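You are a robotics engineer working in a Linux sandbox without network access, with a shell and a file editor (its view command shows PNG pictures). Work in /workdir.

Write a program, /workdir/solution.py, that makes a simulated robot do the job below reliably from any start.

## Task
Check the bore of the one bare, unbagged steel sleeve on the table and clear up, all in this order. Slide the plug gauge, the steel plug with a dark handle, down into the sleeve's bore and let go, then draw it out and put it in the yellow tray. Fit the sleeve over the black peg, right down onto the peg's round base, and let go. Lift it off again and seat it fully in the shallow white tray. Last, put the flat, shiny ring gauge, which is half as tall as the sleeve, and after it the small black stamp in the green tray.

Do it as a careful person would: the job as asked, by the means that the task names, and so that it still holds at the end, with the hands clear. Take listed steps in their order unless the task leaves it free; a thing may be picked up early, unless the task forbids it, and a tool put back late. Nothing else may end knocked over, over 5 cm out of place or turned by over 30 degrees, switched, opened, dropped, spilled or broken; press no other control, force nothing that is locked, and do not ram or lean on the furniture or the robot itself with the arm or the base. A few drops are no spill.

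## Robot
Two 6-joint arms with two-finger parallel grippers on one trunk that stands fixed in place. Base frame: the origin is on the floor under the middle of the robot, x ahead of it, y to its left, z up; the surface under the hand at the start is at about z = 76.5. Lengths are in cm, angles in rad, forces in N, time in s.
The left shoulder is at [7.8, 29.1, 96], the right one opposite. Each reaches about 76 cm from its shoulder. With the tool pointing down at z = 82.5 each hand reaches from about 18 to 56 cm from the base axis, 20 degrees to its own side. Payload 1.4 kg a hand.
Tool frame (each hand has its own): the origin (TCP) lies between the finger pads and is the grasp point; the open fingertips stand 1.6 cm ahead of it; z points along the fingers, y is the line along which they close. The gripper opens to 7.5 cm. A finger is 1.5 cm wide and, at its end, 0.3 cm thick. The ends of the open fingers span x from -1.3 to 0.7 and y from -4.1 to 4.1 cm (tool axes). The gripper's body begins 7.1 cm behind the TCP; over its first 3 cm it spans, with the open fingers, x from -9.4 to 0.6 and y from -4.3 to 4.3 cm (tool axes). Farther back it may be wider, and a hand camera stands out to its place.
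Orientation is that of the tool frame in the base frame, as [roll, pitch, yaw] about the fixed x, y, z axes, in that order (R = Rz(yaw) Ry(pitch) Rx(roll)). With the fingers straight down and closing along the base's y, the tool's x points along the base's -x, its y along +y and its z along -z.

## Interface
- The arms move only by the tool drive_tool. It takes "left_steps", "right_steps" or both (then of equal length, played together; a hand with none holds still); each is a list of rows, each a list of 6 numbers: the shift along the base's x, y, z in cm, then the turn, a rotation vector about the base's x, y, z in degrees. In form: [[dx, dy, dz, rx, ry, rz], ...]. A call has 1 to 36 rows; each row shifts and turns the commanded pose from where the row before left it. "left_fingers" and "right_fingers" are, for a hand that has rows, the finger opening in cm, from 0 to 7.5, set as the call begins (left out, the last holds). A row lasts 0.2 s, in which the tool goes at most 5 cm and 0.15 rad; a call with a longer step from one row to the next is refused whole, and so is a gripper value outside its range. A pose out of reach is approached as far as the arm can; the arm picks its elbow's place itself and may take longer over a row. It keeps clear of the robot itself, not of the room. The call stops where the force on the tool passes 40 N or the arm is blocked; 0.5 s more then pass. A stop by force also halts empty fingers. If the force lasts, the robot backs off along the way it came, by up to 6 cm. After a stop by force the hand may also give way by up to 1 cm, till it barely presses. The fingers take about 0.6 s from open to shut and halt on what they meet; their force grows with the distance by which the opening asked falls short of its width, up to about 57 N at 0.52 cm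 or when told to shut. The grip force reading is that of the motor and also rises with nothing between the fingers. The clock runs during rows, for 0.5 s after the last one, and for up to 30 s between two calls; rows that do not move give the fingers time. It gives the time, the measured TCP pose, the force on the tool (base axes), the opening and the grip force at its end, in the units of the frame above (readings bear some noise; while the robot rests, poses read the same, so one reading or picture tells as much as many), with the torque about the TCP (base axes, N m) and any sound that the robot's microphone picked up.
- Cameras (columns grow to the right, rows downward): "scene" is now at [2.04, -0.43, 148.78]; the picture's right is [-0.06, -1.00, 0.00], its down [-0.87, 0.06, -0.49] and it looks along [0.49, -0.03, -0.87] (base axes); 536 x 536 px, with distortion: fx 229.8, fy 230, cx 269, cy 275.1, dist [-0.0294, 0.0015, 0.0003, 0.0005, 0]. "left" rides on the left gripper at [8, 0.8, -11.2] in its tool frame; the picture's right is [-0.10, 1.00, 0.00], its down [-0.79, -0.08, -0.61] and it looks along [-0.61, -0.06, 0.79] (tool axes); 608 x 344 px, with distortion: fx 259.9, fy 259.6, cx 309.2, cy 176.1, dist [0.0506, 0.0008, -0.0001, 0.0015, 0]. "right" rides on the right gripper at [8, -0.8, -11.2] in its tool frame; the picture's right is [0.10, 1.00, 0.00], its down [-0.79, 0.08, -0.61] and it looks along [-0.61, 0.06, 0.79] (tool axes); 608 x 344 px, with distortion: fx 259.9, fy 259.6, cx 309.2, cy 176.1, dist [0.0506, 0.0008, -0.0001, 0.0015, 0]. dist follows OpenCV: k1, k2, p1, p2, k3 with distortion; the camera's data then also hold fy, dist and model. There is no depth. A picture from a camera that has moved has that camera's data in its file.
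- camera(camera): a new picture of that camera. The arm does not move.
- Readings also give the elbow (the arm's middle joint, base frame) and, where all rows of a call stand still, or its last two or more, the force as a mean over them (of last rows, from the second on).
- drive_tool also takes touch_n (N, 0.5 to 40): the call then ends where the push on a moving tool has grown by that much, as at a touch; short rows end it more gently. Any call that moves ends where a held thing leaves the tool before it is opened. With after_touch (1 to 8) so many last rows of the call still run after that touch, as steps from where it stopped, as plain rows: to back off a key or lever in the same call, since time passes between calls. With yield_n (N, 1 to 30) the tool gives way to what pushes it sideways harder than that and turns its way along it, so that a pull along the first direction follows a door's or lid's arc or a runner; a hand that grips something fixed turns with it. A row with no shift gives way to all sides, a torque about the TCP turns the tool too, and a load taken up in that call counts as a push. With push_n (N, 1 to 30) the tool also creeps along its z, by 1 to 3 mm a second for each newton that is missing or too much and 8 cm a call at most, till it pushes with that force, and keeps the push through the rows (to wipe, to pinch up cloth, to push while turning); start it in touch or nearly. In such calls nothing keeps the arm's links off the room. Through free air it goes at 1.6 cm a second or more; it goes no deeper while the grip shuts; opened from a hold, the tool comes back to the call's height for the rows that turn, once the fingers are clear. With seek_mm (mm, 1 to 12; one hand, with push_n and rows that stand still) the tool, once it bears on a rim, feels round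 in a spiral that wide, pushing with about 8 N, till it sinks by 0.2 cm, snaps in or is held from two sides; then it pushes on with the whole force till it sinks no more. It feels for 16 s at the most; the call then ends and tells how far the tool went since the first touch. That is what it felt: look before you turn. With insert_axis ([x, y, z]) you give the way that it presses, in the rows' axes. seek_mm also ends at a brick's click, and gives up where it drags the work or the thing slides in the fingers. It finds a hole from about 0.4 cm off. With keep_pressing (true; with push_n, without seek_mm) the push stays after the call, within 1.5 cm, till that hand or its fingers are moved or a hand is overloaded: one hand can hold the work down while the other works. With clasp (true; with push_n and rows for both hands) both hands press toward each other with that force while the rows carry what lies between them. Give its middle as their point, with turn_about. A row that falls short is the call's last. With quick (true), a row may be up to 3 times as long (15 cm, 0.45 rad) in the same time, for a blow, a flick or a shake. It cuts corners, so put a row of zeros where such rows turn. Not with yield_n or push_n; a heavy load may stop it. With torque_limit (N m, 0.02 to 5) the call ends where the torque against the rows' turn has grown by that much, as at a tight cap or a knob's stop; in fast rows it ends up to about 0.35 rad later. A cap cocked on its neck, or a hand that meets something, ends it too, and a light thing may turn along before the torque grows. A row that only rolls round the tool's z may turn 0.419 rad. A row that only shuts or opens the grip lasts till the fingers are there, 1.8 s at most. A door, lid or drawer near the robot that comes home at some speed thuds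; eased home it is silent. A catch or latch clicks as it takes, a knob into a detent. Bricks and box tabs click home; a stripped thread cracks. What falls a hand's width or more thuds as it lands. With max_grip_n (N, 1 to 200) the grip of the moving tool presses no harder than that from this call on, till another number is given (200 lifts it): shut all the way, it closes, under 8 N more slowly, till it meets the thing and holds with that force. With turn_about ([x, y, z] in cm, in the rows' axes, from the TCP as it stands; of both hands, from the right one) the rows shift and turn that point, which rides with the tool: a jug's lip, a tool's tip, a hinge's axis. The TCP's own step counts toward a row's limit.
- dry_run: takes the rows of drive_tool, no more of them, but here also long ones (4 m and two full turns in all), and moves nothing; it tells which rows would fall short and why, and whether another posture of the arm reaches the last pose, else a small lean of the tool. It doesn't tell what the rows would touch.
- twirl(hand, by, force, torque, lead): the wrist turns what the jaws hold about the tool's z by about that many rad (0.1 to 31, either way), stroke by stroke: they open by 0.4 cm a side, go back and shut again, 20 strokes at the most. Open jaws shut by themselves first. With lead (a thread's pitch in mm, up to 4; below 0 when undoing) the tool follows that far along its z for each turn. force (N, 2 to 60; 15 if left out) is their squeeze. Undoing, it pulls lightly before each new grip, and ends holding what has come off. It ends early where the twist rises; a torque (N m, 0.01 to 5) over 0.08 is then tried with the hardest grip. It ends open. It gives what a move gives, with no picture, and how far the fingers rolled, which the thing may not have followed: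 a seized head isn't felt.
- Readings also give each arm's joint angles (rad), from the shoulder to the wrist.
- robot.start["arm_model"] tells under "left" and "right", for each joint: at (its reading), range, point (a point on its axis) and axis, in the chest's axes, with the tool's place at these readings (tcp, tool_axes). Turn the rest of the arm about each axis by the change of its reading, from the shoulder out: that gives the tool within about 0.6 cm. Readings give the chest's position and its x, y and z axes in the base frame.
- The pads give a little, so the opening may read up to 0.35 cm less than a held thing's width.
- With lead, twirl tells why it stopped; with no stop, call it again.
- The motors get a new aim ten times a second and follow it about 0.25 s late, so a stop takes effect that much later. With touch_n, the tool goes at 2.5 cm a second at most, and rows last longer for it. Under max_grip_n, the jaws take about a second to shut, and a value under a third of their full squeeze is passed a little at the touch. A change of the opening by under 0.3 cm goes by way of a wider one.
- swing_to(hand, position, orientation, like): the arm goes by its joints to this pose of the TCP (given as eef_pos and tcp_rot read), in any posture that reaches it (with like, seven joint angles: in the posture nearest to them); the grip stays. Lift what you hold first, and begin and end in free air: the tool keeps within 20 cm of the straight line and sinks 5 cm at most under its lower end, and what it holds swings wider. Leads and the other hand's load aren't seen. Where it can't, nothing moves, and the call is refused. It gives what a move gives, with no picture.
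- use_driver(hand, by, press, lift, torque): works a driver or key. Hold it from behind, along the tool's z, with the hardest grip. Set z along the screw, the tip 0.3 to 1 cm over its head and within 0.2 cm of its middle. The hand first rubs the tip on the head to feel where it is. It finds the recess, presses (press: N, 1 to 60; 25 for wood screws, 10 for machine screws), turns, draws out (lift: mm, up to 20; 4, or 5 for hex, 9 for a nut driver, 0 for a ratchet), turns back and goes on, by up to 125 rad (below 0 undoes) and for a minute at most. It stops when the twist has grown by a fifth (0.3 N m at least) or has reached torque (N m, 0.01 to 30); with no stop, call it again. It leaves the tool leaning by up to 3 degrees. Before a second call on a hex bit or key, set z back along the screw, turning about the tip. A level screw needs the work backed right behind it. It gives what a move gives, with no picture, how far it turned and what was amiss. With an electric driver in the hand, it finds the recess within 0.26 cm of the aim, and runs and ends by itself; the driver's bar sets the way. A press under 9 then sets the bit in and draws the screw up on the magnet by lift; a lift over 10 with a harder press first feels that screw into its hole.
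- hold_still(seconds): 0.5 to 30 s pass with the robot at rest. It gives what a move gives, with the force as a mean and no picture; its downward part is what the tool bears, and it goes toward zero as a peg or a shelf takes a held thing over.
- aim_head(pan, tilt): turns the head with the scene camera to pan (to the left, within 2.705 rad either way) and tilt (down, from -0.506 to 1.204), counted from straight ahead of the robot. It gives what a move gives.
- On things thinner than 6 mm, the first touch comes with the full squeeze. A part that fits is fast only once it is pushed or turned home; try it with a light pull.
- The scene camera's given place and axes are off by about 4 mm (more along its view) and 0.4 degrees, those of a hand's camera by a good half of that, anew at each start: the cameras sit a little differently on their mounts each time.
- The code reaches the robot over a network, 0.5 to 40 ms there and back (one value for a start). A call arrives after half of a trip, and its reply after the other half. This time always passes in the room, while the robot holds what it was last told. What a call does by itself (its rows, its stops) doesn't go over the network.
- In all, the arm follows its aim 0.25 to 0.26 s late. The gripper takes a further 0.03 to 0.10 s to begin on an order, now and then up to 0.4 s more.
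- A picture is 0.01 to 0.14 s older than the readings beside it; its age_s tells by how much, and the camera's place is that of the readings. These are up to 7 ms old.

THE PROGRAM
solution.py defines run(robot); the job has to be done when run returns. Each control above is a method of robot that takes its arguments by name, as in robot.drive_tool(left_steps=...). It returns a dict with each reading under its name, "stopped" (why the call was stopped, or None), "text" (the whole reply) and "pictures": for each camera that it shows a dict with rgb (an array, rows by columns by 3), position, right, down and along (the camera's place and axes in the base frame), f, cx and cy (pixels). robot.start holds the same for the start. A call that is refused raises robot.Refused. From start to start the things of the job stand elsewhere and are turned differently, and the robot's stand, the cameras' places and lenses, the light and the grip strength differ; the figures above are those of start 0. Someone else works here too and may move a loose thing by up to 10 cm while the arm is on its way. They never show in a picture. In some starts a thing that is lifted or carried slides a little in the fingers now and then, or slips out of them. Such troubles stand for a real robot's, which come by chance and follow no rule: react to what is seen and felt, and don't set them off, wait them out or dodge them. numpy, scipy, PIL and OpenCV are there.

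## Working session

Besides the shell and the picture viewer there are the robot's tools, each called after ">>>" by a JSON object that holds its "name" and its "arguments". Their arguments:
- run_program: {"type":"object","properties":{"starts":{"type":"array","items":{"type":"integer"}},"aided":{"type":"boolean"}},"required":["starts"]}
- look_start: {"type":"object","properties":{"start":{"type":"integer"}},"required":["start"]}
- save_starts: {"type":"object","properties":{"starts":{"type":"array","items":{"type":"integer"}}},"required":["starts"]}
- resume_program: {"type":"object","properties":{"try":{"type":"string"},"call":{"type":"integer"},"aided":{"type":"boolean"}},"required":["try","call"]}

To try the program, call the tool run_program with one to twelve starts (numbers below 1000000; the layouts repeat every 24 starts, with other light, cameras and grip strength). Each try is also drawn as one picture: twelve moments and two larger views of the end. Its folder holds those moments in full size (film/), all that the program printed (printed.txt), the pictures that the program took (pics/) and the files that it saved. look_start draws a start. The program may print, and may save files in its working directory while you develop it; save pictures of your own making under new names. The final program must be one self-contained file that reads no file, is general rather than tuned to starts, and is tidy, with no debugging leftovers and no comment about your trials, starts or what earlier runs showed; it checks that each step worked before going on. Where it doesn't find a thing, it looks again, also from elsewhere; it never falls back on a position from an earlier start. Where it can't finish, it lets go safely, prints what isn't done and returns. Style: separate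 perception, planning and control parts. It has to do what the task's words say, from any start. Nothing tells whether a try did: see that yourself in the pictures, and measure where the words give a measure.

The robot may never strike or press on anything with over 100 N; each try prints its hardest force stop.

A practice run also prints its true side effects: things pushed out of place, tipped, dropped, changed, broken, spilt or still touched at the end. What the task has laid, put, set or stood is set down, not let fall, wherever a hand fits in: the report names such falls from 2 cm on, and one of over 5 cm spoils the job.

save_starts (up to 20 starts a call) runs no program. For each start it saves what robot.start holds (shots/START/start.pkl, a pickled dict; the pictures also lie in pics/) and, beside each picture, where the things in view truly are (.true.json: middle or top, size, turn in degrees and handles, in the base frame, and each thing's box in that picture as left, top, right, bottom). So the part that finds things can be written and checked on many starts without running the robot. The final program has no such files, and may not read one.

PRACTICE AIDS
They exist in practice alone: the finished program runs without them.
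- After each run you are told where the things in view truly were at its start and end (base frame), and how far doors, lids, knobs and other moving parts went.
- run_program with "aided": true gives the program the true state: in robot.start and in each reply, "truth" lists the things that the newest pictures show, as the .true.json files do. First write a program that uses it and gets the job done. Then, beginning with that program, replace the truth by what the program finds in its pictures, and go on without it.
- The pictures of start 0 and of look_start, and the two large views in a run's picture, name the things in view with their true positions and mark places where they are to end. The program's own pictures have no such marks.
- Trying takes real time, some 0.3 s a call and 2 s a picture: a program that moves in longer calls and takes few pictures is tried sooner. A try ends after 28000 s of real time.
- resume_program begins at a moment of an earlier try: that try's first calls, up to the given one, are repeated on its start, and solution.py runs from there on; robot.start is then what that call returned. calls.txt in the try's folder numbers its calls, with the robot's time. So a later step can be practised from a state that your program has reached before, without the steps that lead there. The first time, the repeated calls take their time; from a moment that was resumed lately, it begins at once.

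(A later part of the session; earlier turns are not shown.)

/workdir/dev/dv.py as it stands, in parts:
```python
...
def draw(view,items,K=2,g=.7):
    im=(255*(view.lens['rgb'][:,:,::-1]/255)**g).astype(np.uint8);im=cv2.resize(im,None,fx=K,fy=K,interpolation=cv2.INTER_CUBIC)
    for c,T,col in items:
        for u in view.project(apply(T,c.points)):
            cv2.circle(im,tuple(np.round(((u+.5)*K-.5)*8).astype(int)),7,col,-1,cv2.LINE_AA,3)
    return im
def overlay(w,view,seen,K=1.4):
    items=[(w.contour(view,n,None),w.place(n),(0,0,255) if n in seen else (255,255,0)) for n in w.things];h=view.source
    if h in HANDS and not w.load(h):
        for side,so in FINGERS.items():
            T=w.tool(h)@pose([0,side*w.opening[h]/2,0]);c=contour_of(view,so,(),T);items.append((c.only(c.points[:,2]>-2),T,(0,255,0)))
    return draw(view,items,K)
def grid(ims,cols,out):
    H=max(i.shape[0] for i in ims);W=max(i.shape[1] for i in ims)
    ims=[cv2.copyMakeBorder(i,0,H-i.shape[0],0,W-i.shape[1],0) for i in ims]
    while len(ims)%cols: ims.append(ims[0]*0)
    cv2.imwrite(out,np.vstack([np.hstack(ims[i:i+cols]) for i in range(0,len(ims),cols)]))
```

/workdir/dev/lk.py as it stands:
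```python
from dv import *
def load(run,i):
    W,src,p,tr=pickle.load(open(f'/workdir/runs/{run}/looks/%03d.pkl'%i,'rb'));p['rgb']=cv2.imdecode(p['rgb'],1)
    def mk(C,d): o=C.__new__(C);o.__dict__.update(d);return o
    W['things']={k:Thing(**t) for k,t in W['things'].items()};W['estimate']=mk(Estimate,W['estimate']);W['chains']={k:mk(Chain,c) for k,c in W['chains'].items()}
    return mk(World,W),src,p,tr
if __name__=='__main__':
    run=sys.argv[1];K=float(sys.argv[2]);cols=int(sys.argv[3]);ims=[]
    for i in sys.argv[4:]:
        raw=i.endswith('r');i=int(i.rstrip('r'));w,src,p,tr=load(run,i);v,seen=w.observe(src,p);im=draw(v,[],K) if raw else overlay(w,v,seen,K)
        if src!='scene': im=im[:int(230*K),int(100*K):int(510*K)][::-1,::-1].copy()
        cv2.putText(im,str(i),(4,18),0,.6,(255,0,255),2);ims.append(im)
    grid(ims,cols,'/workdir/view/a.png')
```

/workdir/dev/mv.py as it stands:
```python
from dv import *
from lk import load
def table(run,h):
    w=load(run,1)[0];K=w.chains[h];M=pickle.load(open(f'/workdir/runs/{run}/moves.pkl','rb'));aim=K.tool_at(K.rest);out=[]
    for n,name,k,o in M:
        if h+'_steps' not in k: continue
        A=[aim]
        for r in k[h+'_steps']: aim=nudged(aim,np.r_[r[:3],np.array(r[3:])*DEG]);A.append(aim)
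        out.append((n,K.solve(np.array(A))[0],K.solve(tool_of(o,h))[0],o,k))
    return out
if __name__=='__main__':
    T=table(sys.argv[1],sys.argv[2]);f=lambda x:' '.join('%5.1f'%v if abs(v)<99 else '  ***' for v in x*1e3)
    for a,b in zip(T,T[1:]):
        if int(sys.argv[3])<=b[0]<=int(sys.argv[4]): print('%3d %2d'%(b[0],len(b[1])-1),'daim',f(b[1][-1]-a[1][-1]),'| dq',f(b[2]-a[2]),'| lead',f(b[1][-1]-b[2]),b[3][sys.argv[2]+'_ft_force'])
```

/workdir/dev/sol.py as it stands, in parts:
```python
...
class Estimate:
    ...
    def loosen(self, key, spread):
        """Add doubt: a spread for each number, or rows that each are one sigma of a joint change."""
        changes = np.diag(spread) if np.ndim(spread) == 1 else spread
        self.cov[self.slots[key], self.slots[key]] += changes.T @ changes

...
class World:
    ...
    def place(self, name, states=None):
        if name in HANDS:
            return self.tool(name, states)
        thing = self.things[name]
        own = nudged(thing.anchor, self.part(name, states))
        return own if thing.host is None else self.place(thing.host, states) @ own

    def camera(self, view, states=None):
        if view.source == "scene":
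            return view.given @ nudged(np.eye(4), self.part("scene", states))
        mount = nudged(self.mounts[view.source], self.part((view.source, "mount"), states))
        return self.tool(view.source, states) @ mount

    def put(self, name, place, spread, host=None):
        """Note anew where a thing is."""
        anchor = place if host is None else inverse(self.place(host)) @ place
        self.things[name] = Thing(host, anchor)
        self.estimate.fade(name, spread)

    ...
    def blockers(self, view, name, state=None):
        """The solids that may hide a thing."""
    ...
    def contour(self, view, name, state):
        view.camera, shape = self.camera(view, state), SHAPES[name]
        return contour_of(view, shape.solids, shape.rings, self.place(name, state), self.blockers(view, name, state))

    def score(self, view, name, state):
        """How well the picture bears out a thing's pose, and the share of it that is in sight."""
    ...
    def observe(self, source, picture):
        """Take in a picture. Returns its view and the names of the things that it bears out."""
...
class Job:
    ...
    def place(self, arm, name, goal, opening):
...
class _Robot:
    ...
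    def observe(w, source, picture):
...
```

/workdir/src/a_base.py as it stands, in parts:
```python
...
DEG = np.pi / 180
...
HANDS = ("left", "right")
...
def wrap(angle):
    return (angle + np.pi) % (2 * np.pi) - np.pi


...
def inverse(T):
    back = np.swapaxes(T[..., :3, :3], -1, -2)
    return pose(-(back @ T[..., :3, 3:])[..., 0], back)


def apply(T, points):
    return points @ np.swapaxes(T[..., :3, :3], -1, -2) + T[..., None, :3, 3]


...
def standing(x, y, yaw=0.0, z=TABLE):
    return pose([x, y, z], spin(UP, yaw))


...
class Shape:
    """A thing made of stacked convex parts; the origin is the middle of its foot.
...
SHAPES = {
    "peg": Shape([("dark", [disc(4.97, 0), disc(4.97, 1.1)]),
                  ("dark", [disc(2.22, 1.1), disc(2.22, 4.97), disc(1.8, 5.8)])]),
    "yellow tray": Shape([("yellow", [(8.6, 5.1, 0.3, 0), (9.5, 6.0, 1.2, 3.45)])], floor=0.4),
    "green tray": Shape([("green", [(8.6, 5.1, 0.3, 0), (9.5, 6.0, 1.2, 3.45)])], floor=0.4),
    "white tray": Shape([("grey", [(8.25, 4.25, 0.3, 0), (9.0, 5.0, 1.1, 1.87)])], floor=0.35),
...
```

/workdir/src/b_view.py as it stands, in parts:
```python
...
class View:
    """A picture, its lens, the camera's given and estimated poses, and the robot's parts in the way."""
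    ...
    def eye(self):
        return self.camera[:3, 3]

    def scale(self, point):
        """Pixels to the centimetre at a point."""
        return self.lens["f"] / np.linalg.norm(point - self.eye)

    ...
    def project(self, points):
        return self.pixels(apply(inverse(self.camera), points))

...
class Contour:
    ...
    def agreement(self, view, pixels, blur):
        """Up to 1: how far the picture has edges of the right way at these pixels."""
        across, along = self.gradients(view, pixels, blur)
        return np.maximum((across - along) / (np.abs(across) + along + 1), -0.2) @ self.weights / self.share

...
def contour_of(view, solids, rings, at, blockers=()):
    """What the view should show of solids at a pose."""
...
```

```bash
cd /workdir; sed -n '/^\[7[0-9]\]/,$p' runs/009_start4/dev.txt | cut -c1-220 | awk -F'[][]' '$2<=100 || $2>=120'; OMP_NUM_THREADS=1 python dev/mv.py 009_start4 left 84 94 | cut -c1-170;  OMP_NUM_THREADS=1 python dev/mv.py 009_start4 right 84 94 | cut -c1-170
```

```text
[70]   fingers right 7.50 -> 7.50 0.00 t 115.30
[71] look 23 right d0.18/0.6 peg 0.50/1.0[0.5 0.4 0.1] gre 0.43/0.9 whi 0.65/0.6 sta? 0.12/1.0[0.1 -1.5 -0.3] sle 0.64/1.0[0.5 0.5 0.1] 
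[71] plan sleeve peg right pitch 30 heading 45 w 6.76
[74]   reach 4.71->0.06 (tol 0.12) in 3
[75] look 24 right d0.20/0.1 peg 0.54/1.0[0.4 0.4 0.1] gre 0.38/0.9 sta? 0.16/0.9[0.1 -1.5 -0.3] sle 0.62/1.0[0.5 0.5 0.1] 
[79]   reach 2.02->0.11 (tol 0.12) in 4
[80] look 25 right d0.28/0.3 peg 0.44/0.9[0.5 0.3 0.1] gre 0.28/0.9 sta? 0.05/0.5[0.1 -1.5 -0.3] sle 0.53/1.0[0.5 0.5 0.1] 
[82]   reach 0.23->0.09 (tol 0.12) in 2
[83]   fingers right 0.00 -> 6.75 59.20 t 127.80
[84] lift [ 0.53  0.65  1.96  0.03 -0.02  0.  ] [2.63]
[85] lift [-0.12 -0.29  2.5  -0.01  0.01 -0.  ] [2.91]
[86] lift [-0.11  0.    5.34 -0.    0.   -0.  ] [2.91]
[87] look 26 right d0.22/0.2 peg 0.47/1.0[0.4 0.4 0.1] gre 0.61/0.5 whi 0.51/0.5 rin 0.61/0.5[0.6 0.4 0.1] sle 0.20/0.9[0.6 0.7 1.7 t2/3] slip 0.22/0.24
[94] look 27 right d0.78/1.1 peg? -0.03/0.4[-1.7 1.6 0.1] gre 0.42/1.0 whi 0.44/0.5 sta? 0.16/0.9[0.1 -1.5 -0.3] sle 0.65/0.9[0.5 0.5 -0.4 t8/7] SLIP 0.63/0.21
[94] search peg True False [(0.24, [53.1, -3.9, 76.5]), (0.11, [50.7, -6.7, 76.5])]
[95] look 28 scene d0.00/0.0 gre 0.62/1.0 whi 0.38/0.3 sta? 0.09/1.0[0.1 -1.4 -0.3] rin 0.46/1.0[0.8 0.2 0.1] sle? 0.55/0.5[0.5 0.4 -0.4 t8/7] peg? -0.05/0.3[-1.7 1.7 0.1] 
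[95] search peg False False [(0.13, [64.0, 57.9, 76.5]), (0.13, [69.8, -44.1, 76.5])]
[95] search stamp False True [(0.49, [43.2, 16.6, 76.5]), (0.46, [21.4, -53.1, 76.5])]
[97] look 29 scene d0.00/0.0 gre 0.68/0.9 whi 0.41/0.3 sta 0.50/1.0[-0.0 -0.2 0.0] rin 0.47/1.0[0.8 0.2 0.1] sle? 0.57/0.5[0.5 0.4 -0.4 t8/7] peg? -0.04/0.3[-1.8 1.7 0.1] 
[97] search peg False False [(0.14, [69.7, -44.0, 76.5]), (0.12, [71.5, 31.5, 76.5])]
[99] look 30 scene d0.00/0.0 gre 0.69/0.9 whi 0.42/0.3 sta 0.50/1.0[-0.0 -0.2 0.0] rin 0.45/1.0[0.8 0.2 0.1] sle? 0.59/0.5[0.5 0.4 -0.4 t8/7] peg? -0.04/0.3[-1.8 1.7 0.1] 
[99] search peg False False [(0.14, [64.0, 58.0, 76.5]), (0.13, [69.7, -44.0, 76.5])]
[99] PRINT fit the sleeve over the peg: cannot find the peg
[100]   fingers left 7.50 -> 7.50 0.10 t 157.80
[123]   reach 0.70->0.22 (tol 0.10) in 4
[124] look 40 right d0.06/0.2 gre 0.45/0.7 whi 0.46/0.5 sle 0.57/0.9[-1.0 1.0 -0.3 t1/0] slip 0.60/0.60
[125]   reach 0.17->0.08 (tol 0.10) in 1
[126] look 41 right d0.07/0.1 gre 0.48/0.7 whi 0.46/0.5 sle 0.58/0.9[-1.0 0.9 -0.3 t0/0] slip 0.63/0.61
[127] down 1.65 [ 0.15  0.15 -1.65 -0.    0.    0.  ]
[128] wiggle -0.35 [ 0.18  0.21  0.35  0.02 -0.01 -0.  ]
[129] look 42 right d0.48/0.4 gre 0.41/0.6 whi 0.53/0.5 sle 0.47/0.6[-0.9 1.0 0.0 t0/2] peg 0.49/0.8[-1.0 1.0 0.1] slip 0.39/0.54
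[130] press 0.10 [-0.09 -0.02 -0.09  0.02 -0.03 -0.01]
[131] look 43 right d0.05/0.1 gre 0.45/0.6 whi 0.55/0.5 sle 0.49/0.6[-0.9 1.0 -0.0 t0/2] peg 0.51/0.8[-1.0 0.9 0.1] slip 0.57/0.54
[131] seated 0.10
[133]   fingers right 7.50 -> 7.50 0.10 t 194.70
[136] look 44 right d0.20/0.8 gre 0.48/0.8 whi 0.52/0.8 sta 0.29/0.3[-1.1 0.6 0.0] sle 0.65/0.6[-1.1 0.8 -0.1] peg 0.44/0.6[-1.1 0.8 0.1] 
[136] plan sleeve white tray left pitch 40 heading -38 w 6.76
[139]   fingers left 7.50 -> 7.50 0.10 t 211.20
[140] look 45 left d1.81/1.6 yel 0.39/0.9 whi 0.57/0.7 sle 0.57/0.6[-1.1 0.9 -0.1] plu 0.48/1.0[-0.7 0.8 0.0] peg 0.51/0.9[-1.2 0.9 0.1] 
[140] plan sleeve white tray left pitch 45 heading -38 w 6.76
[143]   reach 6.86->0.10 (tol 0.12) in 3
[144] look 46 left d0.13/0.4 yel 0.45/0.7 whi 0.64/0.5 sle 0.61/0.6[-1.0 0.8 -0.1] plu 0.38/1.0[-0.8 0.8 0.0] peg 0.31/0.6[-1.1 0.9 0.1] 
[145]   reach 2.10->0.07 (tol 0.12) in 1
[146] look 47 left d0.30/0.4 yel 0.38/0.6 whi 0.63/0.4 sle 0.40/0.6[-0.9 0.8 -0.0] plu 0.42/0.9[-0.7 0.9 -0.0] peg 0.29/0.8[-1.1 0.9 0.1] 
[147]   reach 0.17->0.12 (tol 0.12) in 1
[148]   fingers left 0.00 -> 6.74 58.90 t 221.50
[149] lift [ 0.12 -0.03  0.38 -0.   -0.    0.  ] [3.65]
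[150]   ! drive_tool stopped in row 8 (left hand): the held thing left the tool; the commanded pose is now the measured one ['stopped in row 8 (left hand): the held thing left the tool; the commanded pose is now the meas
[150] PRINT seat the sleeve in the white tray: stopped in row 8 (left hand): the held thing left the tool; the commanded pose is now the measured one
[151]   fingers left 7.50 -> 7.50 0.00 t 227.10
[153] look 48 left d0.24/0.6 yel 0.40/0.7 whi 0.71/0.4 sle 0.64/0.3[0.8 -0.0 -1.2] plu 0.48/1.0[-0.8 0.8 -0.0] peg 0.44/0.6[-1.1 0.9 0.1] 
[154]   fingers right 7.50 -> 7.50 0.00 t 231.30
[154] PRINT seat the sleeve in the white tray: no hand can take the sleeve to the white tray
[155]   fingers left 7.50 -> 7.50 0.00 t 232.40
[157]   fingers right 7.50 -> 7.50 0.10 t 236.40
[157] PRINT seat the sleeve in the white tray: no hand can take the sleeve to the white tray
[158]   fingers left 7.50 -> 7.50 0.10 t 237.50
[160]   fingers right 7.50 -> 7.50 0.00 t 241.50
[160] end 338.63 39.33
 84  4 daim   3.3 -61.3 -25.1  -1.8   2.6  -0.3 | dq   0.4 -37.2 -13.2  11.5  -3.3   2.3 | lead   1.3 -27.7 -18.2 -13.4   4.2   0.2 [-0.7, 0.9, -4.7]
 85  4 daim   0.0 -31.0 -18.5  78.8   4.1  -2.3 | dq  -2.1 -18.2 -15.1  85.2   5.5  -2.0 | lead   3.4 -40.6 -21.6 -19.7   2.8  -0.0 [-1.1, -0.7, -6.6]
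 86  8 daim   3.4 -49.4 -40.2  81.8  -8.4   2.2 | dq   4.0 -52.0 -39.6  81.7  -0.3   1.8 | lead   2.8 -38.0 -22.2 -19.6  -5.3   0.4 [-0.5, 0.5, -6.4]
 88  2 daim  -2.2 -22.6 -20.5  45.7   3.8   2.1 | dq  -1.8 -21.6 -23.2  46.7   0.3  -1.6 | lead   2.4 -39.1 -19.6 -20.5  -1.8   4.1 [1.0, 0.7, -6.3]
 89 11 daim   ***   ***   ***   ***  12.8   *** | dq   ***   ***   ***   *** -57.2   *** | lead -19.1  -3.6 -17.7 -73.6  68.2 -17.9 [-9.1, -1.4, -2.5]
 90  3 daim  -4.9   3.8  20.2 -11.0   3.1  -8.0 | dq   0.5  -0.3   1.4  -0.3   2.3  -4.2 | lead -24.6   0.4   1.2 -84.3  69.0 -21.7 [-4.6, 1.4, 1.5]
 91  3 daim  -3.9   2.3   1.0  -3.4   3.1  -4.7 | dq  -1.0   0.5  -0.3  -0.4  -2.4  -1.0 | lead -27.4   2.3   2.4 -87.3  74.5 -25.4 [-6.3, 2.3, 1.0]
 92  3 daim  -3.3   1.6   0.7  -3.4   2.9  -3.9 | dq  -0.6  -1.6   3.1  -2.7  -2.8  -2.5 | lead -30.1   5.5  -0.0 -88.0  80.2 -26.9 [-4.9, 2.0, 1.7]
 93  3 daim  -2.9   1.6 -10.3  -3.4   2.8  -3.4 | dq  -5.9   5.4  -7.2  -8.8  10.1  -1.5 | lead -27.1   1.8  -3.1 -82.6  72.8 -28.8 [-1.3, 3.9, 1.2]
```

```bash
cd /workdir; OMP_NUM_THREADS=1 python dev/lk.py 009_start4 1.3 3 25 26 27 47 48 40; cp view/a.png view/b.png; sed -n '/^\[13[0-9]\]/,$p' runs/009_start1/dev.txt | cut -c1-220 | awk -F'[][]' '$2<=152 || ($2>=165 && $2<183)'; head -14 runs/009_start1/dev.txt | cut -c1-200
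```

```text
[130]   reach 4.37->0.16 (tol 0.12) in 4
[131] look 40 left d1.02/2.6 gre? 0.09/0.3 rin 0.61/1.0[0.9 -1.2 0.0] 
[132]   reach 0.80->0.10 (tol 0.12) in 1
[133] look 41 left d0.29/0.6 gre? 0.06/0.3 rin 0.56/1.0[1.0 -1.3 0.0] 
[137]   reach 1.30->0.16 (tol 0.12) in 4
[138] look 42 left d0.10/0.5 gre 0.22/0.3 rin 0.56/1.0[1.0 -1.3 0.0] 
[142]   reach 0.19->0.17 (tol 0.12) in 4
[143]   fingers left 0.00 -> 6.17 51.10 t 213.80
[144] lift [-0.02 -0.05  0.93 -0.    0.    0.  ] [3.07]
[145] lift [-0.01 -0.02  2.99 -0.    0.01 -0.  ] [2.96]
[146] lift [-0.04 -0.08  5.45 -0.    0.   -0.  ] [2.98]
[147] look 43 left d0.19/1.6 gre 0.17/0.5 whi? 0.10/0.3 sta? -0.04/0.3[0.3 -1.3 -0.3] rin 0.58/0.9[0.8 -1.4 0.3 t0/2] slip 0.60/0.59
[149] look 44 left d1.31/2.5 gre? 0.01/0.6 whi? 0.08/0.6 sta? 0.00/0.9[0.3 -1.4 -0.3] rin 0.66/0.9[0.7 -1.6 1.1 t2/1] sle 0.25/0.8[0.7 0.1 0.0] slip 0.67/0.67
[149] search green tray True False [(0.22, [46.5, 14.3, 76.5]), (0.21, [50.1, 17.7, 76.6])]
[150] look 45 scene d0.00/0.0 peg 0.63/1.0 yel 0.59/0.9 whi 0.55/0.9 sta? 0.07/1.0[0.5 -1.1 -0.3] rin? 0.06/0.5[0.7 -1.3 1.1 t2/2] sle 0.36/1.0[1.0 0.3 0.0] plu 0.38/1.0[0.9 0.6 0.0] gre 0.55/0.8 
[150] search stamp False True [(0.51, [49.2, 8.2, 76.5]), (0.46, [22.1, 66.8, 76.5])]
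[152] look 46 left d0.63/0.4 whi? 0.08/0.7 sta? 0.02/1.0[0.8 0.0 -0.0] rin 0.67/0.9[1.0 -1.8 1.3 t3/0] sle? 0.14/1.0[1.1 0.2 0.0] gre 0.23/0.6 slip 0.68/0.68
[166]   fingers left 7.50 -> 7.50 0.00 t 244.40
[169] look 52 left d0.33/0.3 peg? 0.02/0.4 whi? 0.05/0.7 sta? -0.02/1.0[0.8 0.0 -0.0] rin? 0.26/1.0[0.9 -1.9 0.0] sle? 0.16/0.8[1.1 0.2 0.0] gre 0.29/0.8 
[171] look 53 scene d0.00/0.0 peg 0.63/1.0 yel 0.58/0.9 whi 0.57/0.9 sta 0.47/1.0[0.8 0.0 -0.0] rin? 0.09/1.0[0.9 -2.0 0.0] sle 0.38/1.0[1.2 0.2 0.0] plu 0.37/1.0[1.1 0.5 0.0] gre 0.48/1.0 
[171] search ring False True [(0.77, [49.8, 27.5, 76.5]), (0.23, [62.2, 54.6, 76.5])]
[171] plan stamp green tray left pitch 20 heading -24 w 2.40
[173]   fingers left 5.40 -> 5.39 0.00 t 260.90
[174] look 54 left d0.33/2.4 peg? -0.07/1.0[1.0 0.3 0.1] yel? 0.08/0.9 whi 0.21/0.8 sta? -0.04/1.0[0.7 0.1 -0.0] sle? 0.01/0.5[1.1 0.2 0.0] plu? 0.02/1.0[1.0 0.5 0.0] gre 0.37/0.3 
[174] search stamp True False [(0.41, [49.8, 5.0, 76.5]), (0.32, [51.1, 4.2, 76.5])]
[176] look 55 scene d0.00/0.0 peg 0.63/1.0 yel 0.58/0.9 whi 0.54/0.9 rin 0.77/1.0[1.2 -0.0 -0.4] sle 0.38/1.0[1.1 0.2 0.0] plu 0.38/1.0[1.0 0.5 0.0] gre 0.55/1.0 sta 0.49/1.0[0.7 0.0 -0.0] 
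[176] PRINT put the stamp in the green tray: the stamp has been moved
[177]   fingers left 7.50 -> 7.50 0.10 t 268.30
[178]   fingers right 7.50 -> 7.50 0.00 t 269.20
[178] plan stamp green tray left pitch 20 heading -23 w 2.40
[180]   fingers left 5.40 -> 5.39 0.20 t 276.40
[181] look 56 left d0.05/0.1 peg? -0.07/1.0[1.0 0.3 0.1] yel? 0.08/0.9 whi 0.22/0.8 sle? -0.01/0.4[1.1 0.2 -0.0] plu? 0.02/1.0[1.0 0.5 0.0] gre 0.39/0.4 sta? -0.04/1.0[0.7 0.0 -0.0] 
[181] search stamp True False [(0.42, [49.6, 5.2, 76.5]), (0.31, [48.4, 6.0, 76.5])]
[4] look 1 scene d0.00/0.0  
[4] search peg False True [(0.69, [46.7, -8.1, 76.5]), (0.22, [50.9, 5.7, 76.5])]
[4] search yellow tray False True [(0.6, [49.0, -25.0, 76.5]), (0.6, [48.9, -25.0, 76.5])]
[4] search green tray False True [(0.63, [49.5, 22.3, 76.5]), (0.62, [49.6, 22.6, 76.5])]
[4] search white tray False True [(0.69, [58.1, -6.7, 76.5]), (0.64, [58.4, -6.9, 76.5])]
[4] search stamp False True [(0.51, [49.1, 8.0, 76.5]), (0.38, [21.0, -62.2, 76.5])]
[4] search ring False True [(0.73, [37.9, 39.0, 76.5]), (0.23, [31.3, 1.7, 76.5])]
[4] search sleeve False True [(0.54, [30.4, 1.2, 76.5]), (0.31, [64.5, 24.7, 76.5])]
[4] search plug False True [(0.4, [37.3, -19.1, 76.5]), (0.24, [45.1, 7.0, 76.5])]
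[4] plan plug sleeve right pitch 0 heading 22 w 2.10
[6]   fingers right 5.10 -> 5.12 0.00 t 27.20
[7] look 2 right d0.46/2.4 peg 0.59/0.6[0.7 0.3 0.0] yel 0.56/0.8 gre 0.26/0.7 whi 0.53/0.6 sta 0.26/0.6[0.3 -0.5 -0.1] sle 0.67/1.0[0.6 0.2 0.1] plu 0.52/1.0[0.7 0.2 -0.0] 
[7] plan plug sleeve right pitch 0 heading 15 w 2.10
[8]   reach 4.19->0.18 (tol 0.20) in 1
```

View /workdir/view/b.png

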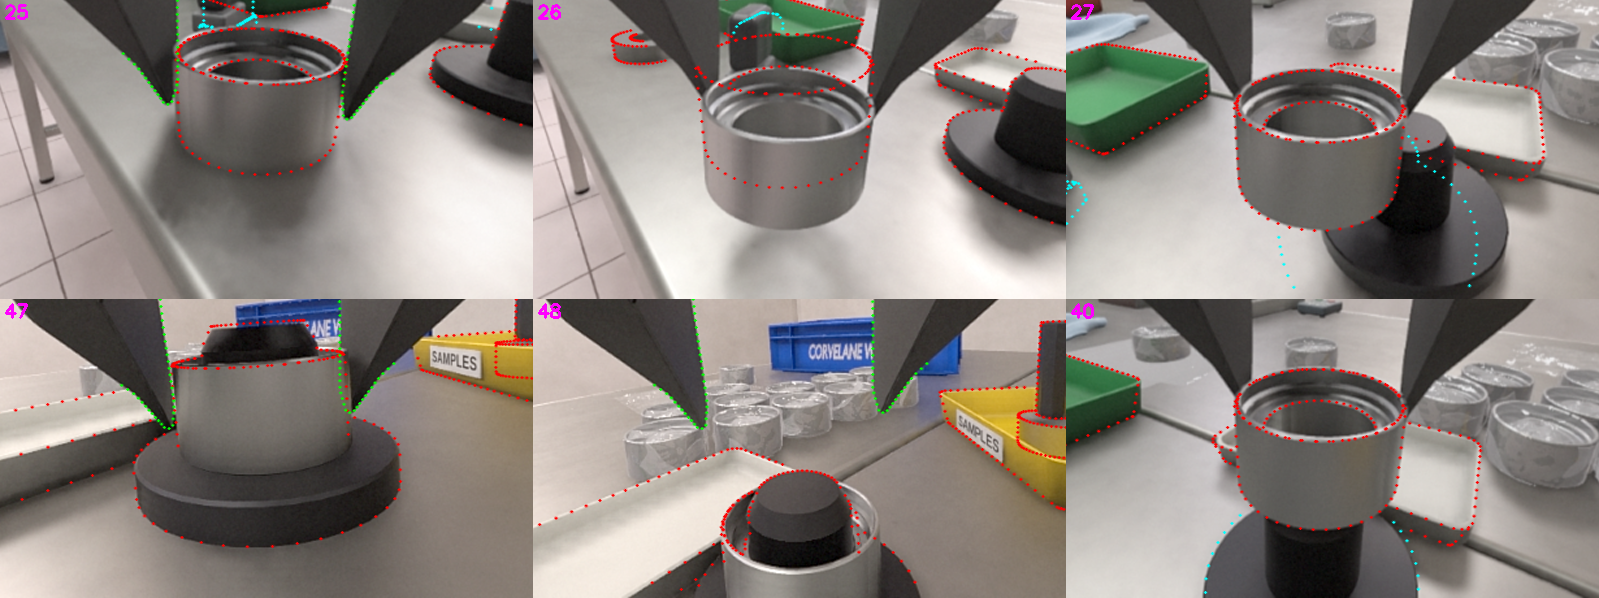

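```bash
cd /workdir; grep -E "look" runs/009_start1/dev.txt | head -41 | grep -E "sta|rin|gre" | sed -E 's/ (peg|yel|whi|sle|plu)\?? [0-9.\/-]+(\[[^]]*\])?//g' | cut -c1-150; OMP_NUM_THREADS=1 python - <<'E'
import sys;sys.path.insert(0,'dev')
from lk import *
ims=[]
for i in (2,6,40,44):
    w,src,p,tr=load('009_start1',i);v,seen=w.observe(src,p);ims.append(overlay(w,v,seen,1.3)[::-1,::-1])
grid(ims,2,'view/a.png')
E
```

```text
[7] look 2 right d0.46/2.4 gre 0.26/0.7 sta 0.26/0.6[0.3 -0.5 -0.1] 
[9] look 3 right d0.17/0.4 gre 0.31/0.3 sta 0.26/0.6[0.1 -0.7 -0.1] 
[11] look 4 right d0.04/0.2 sta 0.25/0.6[0.1 -0.7 -0.1] 
[16] look 5 right d0.19/0.3 gre 0.37/0.5 sta 0.29/0.9[-0.1 -1.0 -0.1] slip 0.59/0.59
[18] look 6 right d0.54/0.8 sta 0.40/0.5[-0.1 -0.7 -0.2] slip 0.52/0.53
[21] look 7 right d0.08/0.4 sta 0.36/0.5[-0.1 -0.7 -0.2] slip 0.21/0.43
[25] look 8 right d0.11/0.4 sta 0.36/0.4[-0.1 -0.8 -0.2] slip 0.53/0.52
[33] look 10 right d0.08/0.3 gre? 0.11/0.3 
[36] look 11 right d0.10/0.9 gre 0.17/0.3 sta 0.35/0.3[-0.1 -0.7 -0.2] 
[45] look 14 right d0.15/0.8 sta 0.39/0.7[-0.4 -0.6 -0.2] slip 0.27/0.44
[64] look 20 right d0.18/1.6 gre 0.18/0.4 
[73] look 23 right d0.08/0.4 gre? 0.05/0.3 slip 0.69/0.68
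[75] look 24 right d0.35/0.9 gre 0.31/0.6 sta 0.25/0.6[-0.1 -1.2 -0.2] slip 0.61/0.59
[78] look 25 right d0.08/0.4 gre 0.46/0.5 sta 0.28/0.6[0.0 -1.3 -0.2] slip 0.59/0.57
[81] look 26 right d0.26/0.5 gre 0.32/0.5 sta 0.26/0.4[-0.1 -1.3 -0.2] slip 0.62/0.60
[83] look 27 right d0.08/0.1 gre 0.35/0.5 sta 0.27/0.4[-0.1 -1.3 -0.2] slip 0.60/0.62
[88] look 28 right d0.22/0.8 gre 0.51/0.5 sta 0.30/0.5[-0.0 -1.3 -0.2] 
[91] look 29 right d0.33/0.7 gre 0.38/0.7 sta 0.28/0.8[0.0 -1.3 -0.2] 
[96] look 30 right d0.11/0.2 gre 0.29/0.6 sta 0.21/0.6[-0.0 -1.4 -0.2] 
[99] look 31 right d0.12/0.2 gre 0.32/0.6 sta 0.25/0.6[-0.1 -1.4 -0.2] 
[101] look 32 right d0.08/0.1 gre 0.25/0.5 sta? 0.15/0.4[-0.1 -1.4 -0.2] 
[106] look 33 right d0.10/0.3 gre 0.41/0.7 sta 0.30/0.8[-0.1 -1.4 -0.2] slip 0.61/0.62
[110] look 34 right d0.32/1.4 gre 0.45/0.4 sta 0.27/0.5[-0.1 -1.4 -0.3] slip 0.63/0.61
[112] look 35 right d0.14/0.3 gre 0.42/0.3 sta 0.26/0.4[-0.1 -1.5 -0.3] slip 0.61/0.59
[114] look 36 right d0.05/0.1 gre 0.38/0.3 sta 0.22/0.4[-0.2 -1.5 -0.3] slip 0.60/0.59
[117] look 37 right d0.28/0.2 gre 0.40/0.3 sta 0.22/0.4[-0.1 -1.6 -0.3] slip 0.64/0.61
[122] look 38 right d0.23/0.9 gre 0.54/0.4 sta 0.30/0.9[-0.0 -1.3 -0.3] 
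[126] look 39 left d0.90/7.0 gre 0.13/0.8 sta? 0.06/0.6[0.2 -1.4 -0.3] rin 0.63/1.0[0.7 -1.0 0.0] 
[131] look 40 left d1.02/2.6 gre? 0.09/0.3 rin 0.61/1.0[0.9 -1.2 0.0] 
[133] look 41 left d0.29/0.6 gre? 0.06/0.3 rin 0.56/1.0[1.0 -1.3 0.0] 
```

View /workdir/view/a.png

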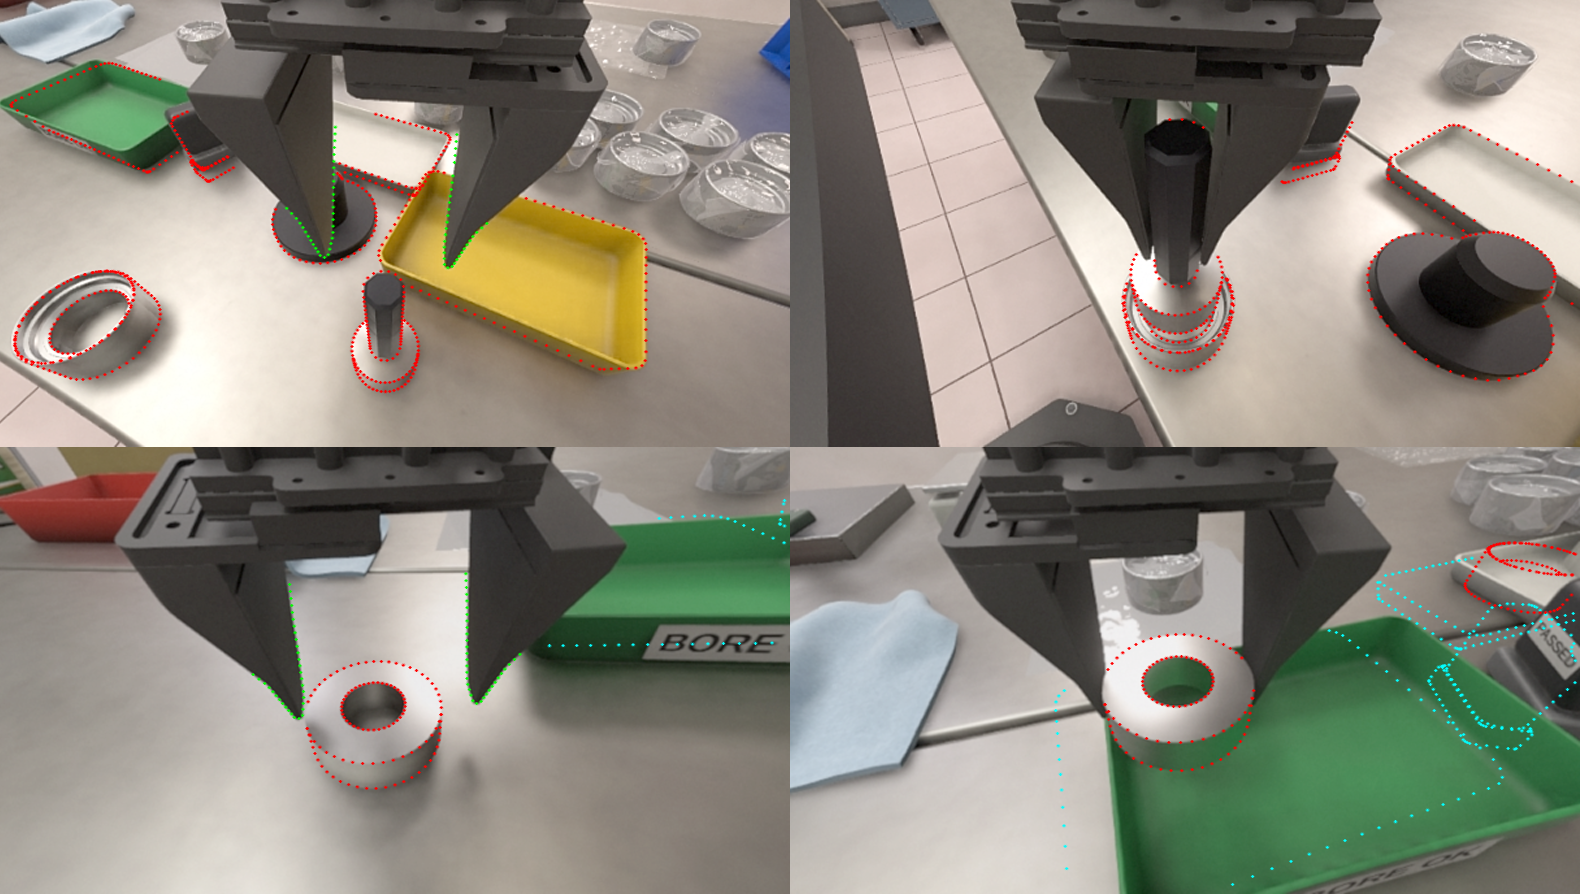

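```bash
cd /workdir; cat > dev/t6.py <<'E'
from lk import *
run=sys.argv[1];ims=[]
T={}
for i in range(1,4):
    tr=load(run,i)[3]
    for n,t in tr.items():
        if n not in T: T[n]=standing(t['centre'][0],t['centre'][1],t['yaw']*DEG)
for i in map(int,sys.argv[2:]):
    w,src,p,tr=load(run,i)
    print({n:np.r_[(w.place(n)-T[n])[:3,3],wrap(2*(np.arctan2(*w.place(n)[1::-1,0])-np.arctan2(*T[n][1::-1,0])))/2/DEG*(not SHAPES[n].round)].round(1).tolist() for n in T})
    for n in T: w.put(n,T[n],np.zeros(6))
    w.estimate.loosen((src,'base'),np.ones(3))
    v,seen=w.observe(src,p);print({n:np.round(w.score(v,n,None),2).tolist() for n in seen});ims.append(overlay(w,v,seen,1.3)[::-1,::-1])
grid(ims,2,'view/a.png')
E
OMP_NUM_THREADS=1 python dev/t6.py 009_start1 2 3
```

```text
{'plug': [0.6, 0.0, 0.0, -0.0], 'sleeve': [0.7, 0.1, 0.0, -0.0], 'ring': [0.9, 0.0, 0.0, -0.0], 'stamp': [0.6, -0.0, -0.0, 1.7], 'yellow tray': [0.8, 0.1, -0.0, -1.5], 'peg': [0.7, 0.0, 0.0, -0.0], 'white tray': [1.1, -0.1, 0.0, 0.2]}
{'peg': [0.61, 0.59], 'yellow tray': [0.57, 0.82], 'green tray': [0.48, 0.7], 'white tray': [0.54, 0.54], 'sleeve': [0.68, 1.0], 'plug': [0.52, 1.0]}
{'plug': [0.7, 0.2, -0.0, -0.0], 'sleeve': [0.6, 0.2, 0.0, -0.0], 'ring': [0.9, -0.4, -0.0, -0.0], 'stamp': [0.3, -0.5, -0.1, 11.2], 'yellow tray': [0.7, 0.3, 0.0, -0.1], 'peg': [0.7, 0.3, 0.0, -0.0], 'white tray': [0.9, 0.4, 0.0, -0.2]}
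{'peg': [0.62, 0.32], 'yellow tray': [0.51, 0.57], 'green tray': [0.38, 0.27], 'stamp': [0.22, 0.61], 'sleeve': [0.54, 0.39], 'plug': [0.47, 1.0]}
```

```bash
cd /workdir; cat >> dev/t6.py <<'E'
    u=v.project(apply(w.place('stamp'),np.array([[0,0,3.]])))[0];im=overlay(w,v,seen,5);x,y=(u*5).astype(int);im=cv2.copyMakeBorder(im,300,300,300,300,0);ims[-1]=im[y+50:y+550,x+50:x+550][::-1,::-1]
grid(ims,3,'view/a.png')
E
sed -i '0,/^grid(ims,2/{/^grid(ims,2/d}' dev/t6.py; OMP_NUM_THREADS=1 python dev/t6.py 009_start1 2 6 38 >/dev/null; python - <<'E'
import sys;sys.path.insert(0,'/workdir/dev')
from lk import *
print(load('009_start1',1)[3]['stamp'],load('009_start0',1)[3]['stamp'])
E
```

```text
{'name': 'pre-inked inspection stamp', 'centre': [48.6, 8.1, 79.9], 'size': [5.8, 2.8, 6.8], 'yaw': 154.0, 'tilt': 0, 'foot_top_z': [76.5, 83.3]} {'name': 'pre-inked inspection stamp', 'centre': [37.9, 13.8, 79.9], 'size': [5.8, 2.8, 6.8], 'yaw': 27.0, 'tilt': 0, 'foot_top_z': [76.5, 83.3]}
```

View /workdir/view/a.png

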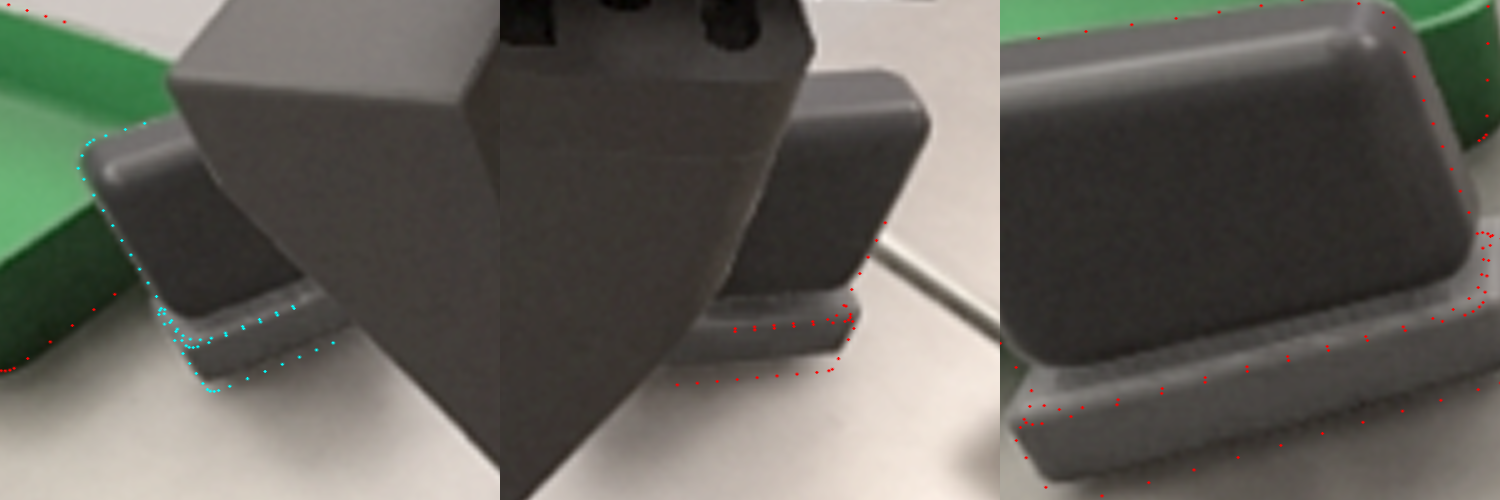

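```bash
cd /workdir; cat > dev/st1.py <<'E'
from lk import *
import glob
V=[]
for run in ['008_start5','009_start0','009_start1','009_start2','009_start3','009_start4','009_start6']:
    T={};N=len(glob.glob(f'runs/{run}/looks/*'))
    for i in range(2,N+1):
        w,src,p,tr=load(run,i)
        if src=='scene' or 'stamp' not in tr or tr['stamp']['tilt'] or w.load(src)=='stamp' or abs(tr['stamp']['foot_top_z'][0]-76.5)>.05: continue
        S=standing(*tr['stamp']['centre'][:2],tr['stamp']['yaw']*DEG)
        v=View(src,p);v.camera=w.camera(v)
        if np.linalg.norm(v.eye-S[:3,3])>33: continue
        ok=0
        for n,t in tr.items():
            if w.things[n].host not in HANDS: w.put(n,standing(*t['centre'][:2],t['yaw']*DEG,t['foot_top_z'][0]),np.zeros(6))
        for n in list(w.things):
            if n not in tr and w.things[n].host not in HANDS: w.things.pop(n)
        w.things.pop('stamp');w.estimate.loosen((src,'base'),np.ones(3))
        v,seen=w.observe(src,p);good=[n for n in seen if w.things[n].host is None and w.score(v,n,None)[0]>.45]
        w.put('stamp',S,np.zeros(6));c=w.contour(v,'stamp',None)
        if len(good)>=2 and c.share>.75: V.append((run,i,src,p,v.camera,S,w.blockers(v,'stamp')[:6]));print(run,i,len(good),apply(inverse(S),v.eye[None])[0])
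pickle.dump(V,open('dev/st1.pkl','wb'))
E
OMP_NUM_THREADS=1 python dev/st1.py
```

```text
008_start5 48 3 [-9.64  1.16 23.86]
008_start5 49 2 [-8.8   1.01 17.08]
009_start0 40 3 [-3.49 23.65 20.05]
009_start0 49 4 [-10.96   0.59  23.03]
009_start0 50 3 [-9.28  0.76 15.92]
009_start0 51 3 [-9.42  1.01 15.93]
009_start0 52 2 [-9.66  0.84 14.  ]
009_start1 33 2 [ 1.48 26.1  15.27]
009_start1 38 3 [-7.94 24.35 17.5 ]
009_start1 54 3 [13.41 -3.24 18.88]
009_start1 56 3 [13.53 -3.18 18.8 ]
009_start1 58 3 [13.28 -2.93 18.81]
009_start2 6 3 [10.1  12.79 22.59]
009_start2 7 3 [ 9.95 12.89 21.41]
009_start2 8 2 [10.26 13.18 19.64]
009_start2 10 2 [ 9.94 13.07 17.33]
009_start2 11 2 [ 9.95 13.06 17.34]
009_start2 12 5 [10.13 13.07 26.18]
009_start2 13 5 [12.91 13.98 24.69]
009_start2 16 3 [11.66 13.53 21.25]
009_start2 52 5 [ -0.36 -15.28  19.45]
009_start2 53 2 [ -0.55 -12.37  13.13]
009_start3 48 2 [16.11  2.19 13.62]
009_start3 50 2 [16.3   2.33 16.98]
009_start3 56 4 [11.12 -1.23 22.96]
009_start3 57 2 [ 9.57 -1.03 16.13]
009_start3 58 2 [ 9.77 -0.52 14.02]
009_start4 24 2 [26.82  9.51 11.2 ]
009_start4 26 3 [26.53  9.55 13.04]
009_start4 27 2 [18.73 17.29 15.86]
009_start6 10 5 [-13.31 -14.43  25.47]
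009_start6 47 4 [-11.9    0.67  22.43]
009_start6 48 3 [-10.69   0.49  15.38]
```

```bash
cd /workdir; cat > dev/st2.py <<'E'
from lk import *
V=pickle.load(open('dev/st1.pkl','rb'));ims=[]
for run,i,src,p,C,S,B in V:
    if (run[4:],i) not in [('start2',52),('start2',53),('start0',40),('start2',10),('start3',48),('start0',52),('start4',24),('start6',10)]: continue
    v=View(src,p);v.camera=C;c=contour_of(v,SHAPES['stamp'].solids,(),S,B)
    u=v.project(apply(S,np.array([[0,0,3.]])))[0];K=380/(10*v.scale(S[:3,3]));im=draw(v,[(c,S,(0,0,255))],K);x,y=(u*K).astype(int);im=cv2.copyMakeBorder(im,300,300,300,300,0);ims.append(im[y+110:y+490,x+110:x+490][::-1,::-1])
grid(ims,4,'view/a.png')
E
OMP_NUM_THREADS=1 python dev/st2.py
```

```text
(no output)
```

View /workdir/view/a.png

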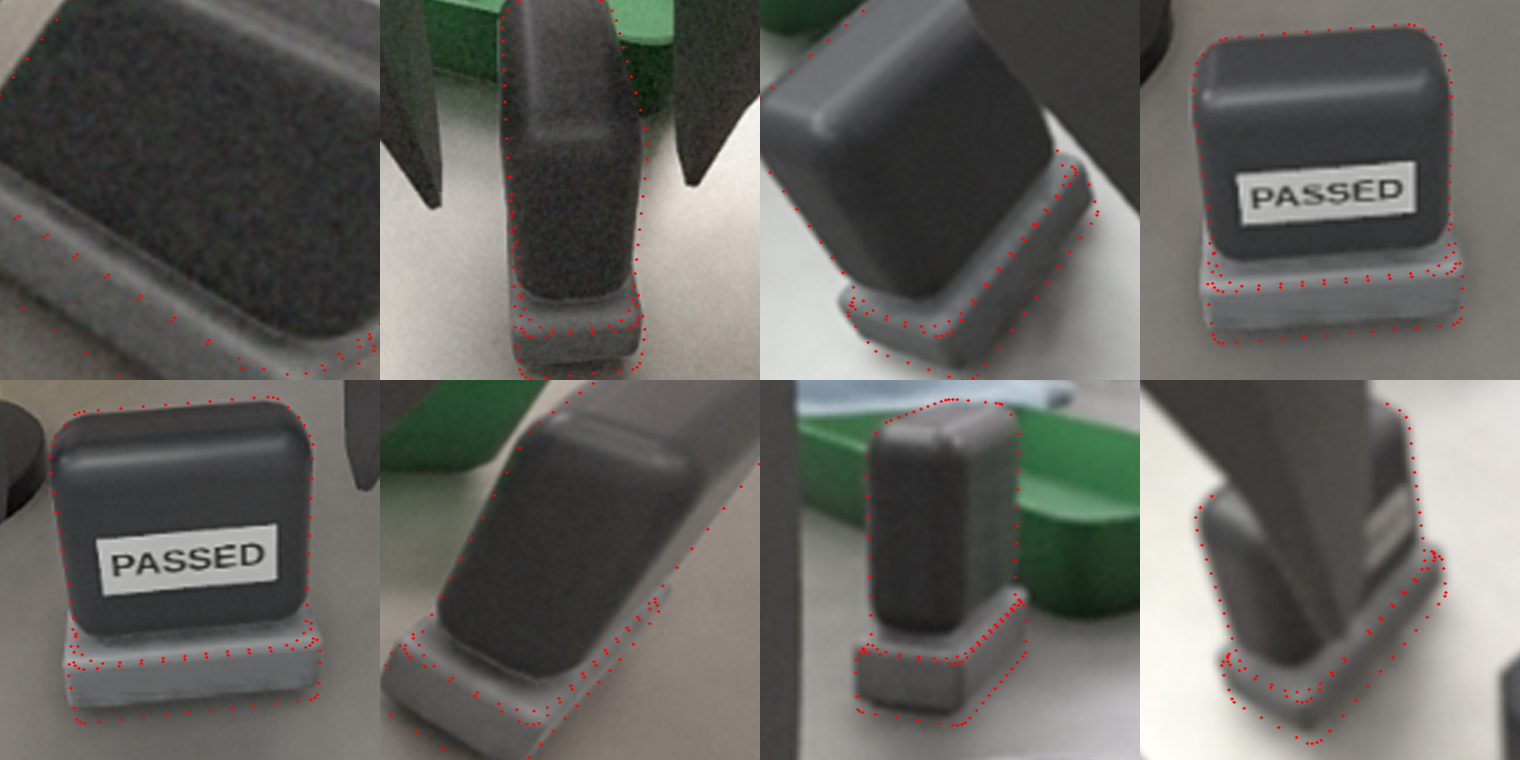

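```bash
cd /workdir; cat > dev/st3.py <<'E'
from lk import *
from scipy.optimize import minimize
V=[];
for run,i,src,p,C,S,B in pickle.load(open('dev/st1.pkl','rb')):
    if (run[4:],i) in [('start1',54),('start1',56),('start1',58),('start2',7),('start2',11),('start2',8),('start0',51)]: continue
    v=View(src,p);v.camera=C;V.append((v,S,B))
sh=np.mgrid[-2:2.1:.5,-2:2.1:.5].reshape(2,-1).T
def mk(x):
    fx,fy,f0,f1,bx,by,b0,b1,r=x
    k=r*.3
    return Shape([("grey",[(fx,fy,.2,f0),(fx,fy,.2,f1)]),("dark",[(bx-k,by-k,r-k,b0+k),(bx,by,r,b0+r),(bx,by,r,b1-r),(bx-k,by-k,r-k,b1-k),(bx-r*.8,by-r*.8,.2*r,b1)])])
def f(x,blur,out=False):
    s=mk(x);t=[]
    for v,S,B in V:
        c=contour_of(v,s.solids,(),S,B);px=v.project(apply(S,c.points));t.append(c.agreement(v,px+sh[:,None],blur).max())
    if out: print(np.round(t,2))
    return -np.mean(t)
x=np.array([2.85,1.38,.4,1.75,2.64,1.2,1.9,6.78,.5])
for blur in (1.5,1.):
    for it in range(3):
        for k in range(9):
            c=[x+d*np.eye(9)[k] for d in np.array([-2,-1,0,1,2])*.08/(1+it)];x=min(c,key=lambda y:f(y,blur))
    print(x,f(x,1.,True))
E
OMP_NUM_THREADS=1 python dev/st3.py
```

```text
[0.53 0.49 0.42 0.43 0.44 0.43 0.34 0.31 0.56 0.41 0.57 0.54 0.48 0.51 0.48 0.39 0.4  0.47 0.49 0.47 0.33 0.12 0.44 0.51 0.47 0.59]
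[2.88 1.38 0.11 1.78 2.55 1.16 1.98 6.85 0.59] -0.44700226514597047
[0.52 0.49 0.41 0.44 0.45 0.44 0.35 0.32 0.57 0.42 0.56 0.53 0.48 0.51 0.47 0.39 0.41 0.46 0.5  0.47 0.33 0.14 0.43 0.51 0.48 0.59]
[2.88 1.38 0.   1.78 2.55 1.16 1.93 6.89 0.59] -0.45005613778006176
```

```bash
cd /workdir; sed -i '/^x=np.array/,$d' dev/st3.py; cat >> dev/st3.py <<'E'
x=np.array(eval(sys.argv[1]));s=mk(x);ims=[];print(f(x,1.,True))
for k in (2,3,4,9,13,14,15,20,22,23):
    v,S,B=V[k];c=contour_of(v,s.solids,(),S,B);px=v.project(apply(S,c.points));print(sh[c.agreement(v,px+sh[:,None],1.).argmax()],end='')
    u=v.project(apply(S,np.array([[0,0,2.5]])))[0];K=300/(10*v.scale(S[:3,3]));im=draw(v,[(c,S,(0,0,255))],K);X,Y=(u*K).astype(int);im=cv2.copyMakeBorder(im,300,300,300,300,0);ims.append(im[Y+150:Y+450,X+150:X+450][::-1,::-1])
grid(ims,5,'view/a.png')
E
OMP_NUM_THREADS=1 python dev/st3.py "[2.88,1.38,.35,1.78,2.58,1.17,1.95,6.8,.55]"
```

```text
[0.54 0.47 0.43 0.44 0.41 0.43 0.34 0.27 0.58 0.41 0.59 0.55 0.49 0.48 0.47 0.37 0.38 0.46 0.5  0.46 0.32 0.13 0.41 0.52 0.47 0.58]
-0.44328190334711964
[ 2.  -0.5][1.5 2. ][2. 2.][-0.5  0. ][ 0.5 -0.5][ 0. -2.][-0.5  1. ][ 0. -1.][-2.  -0.5][0. 0.]
```

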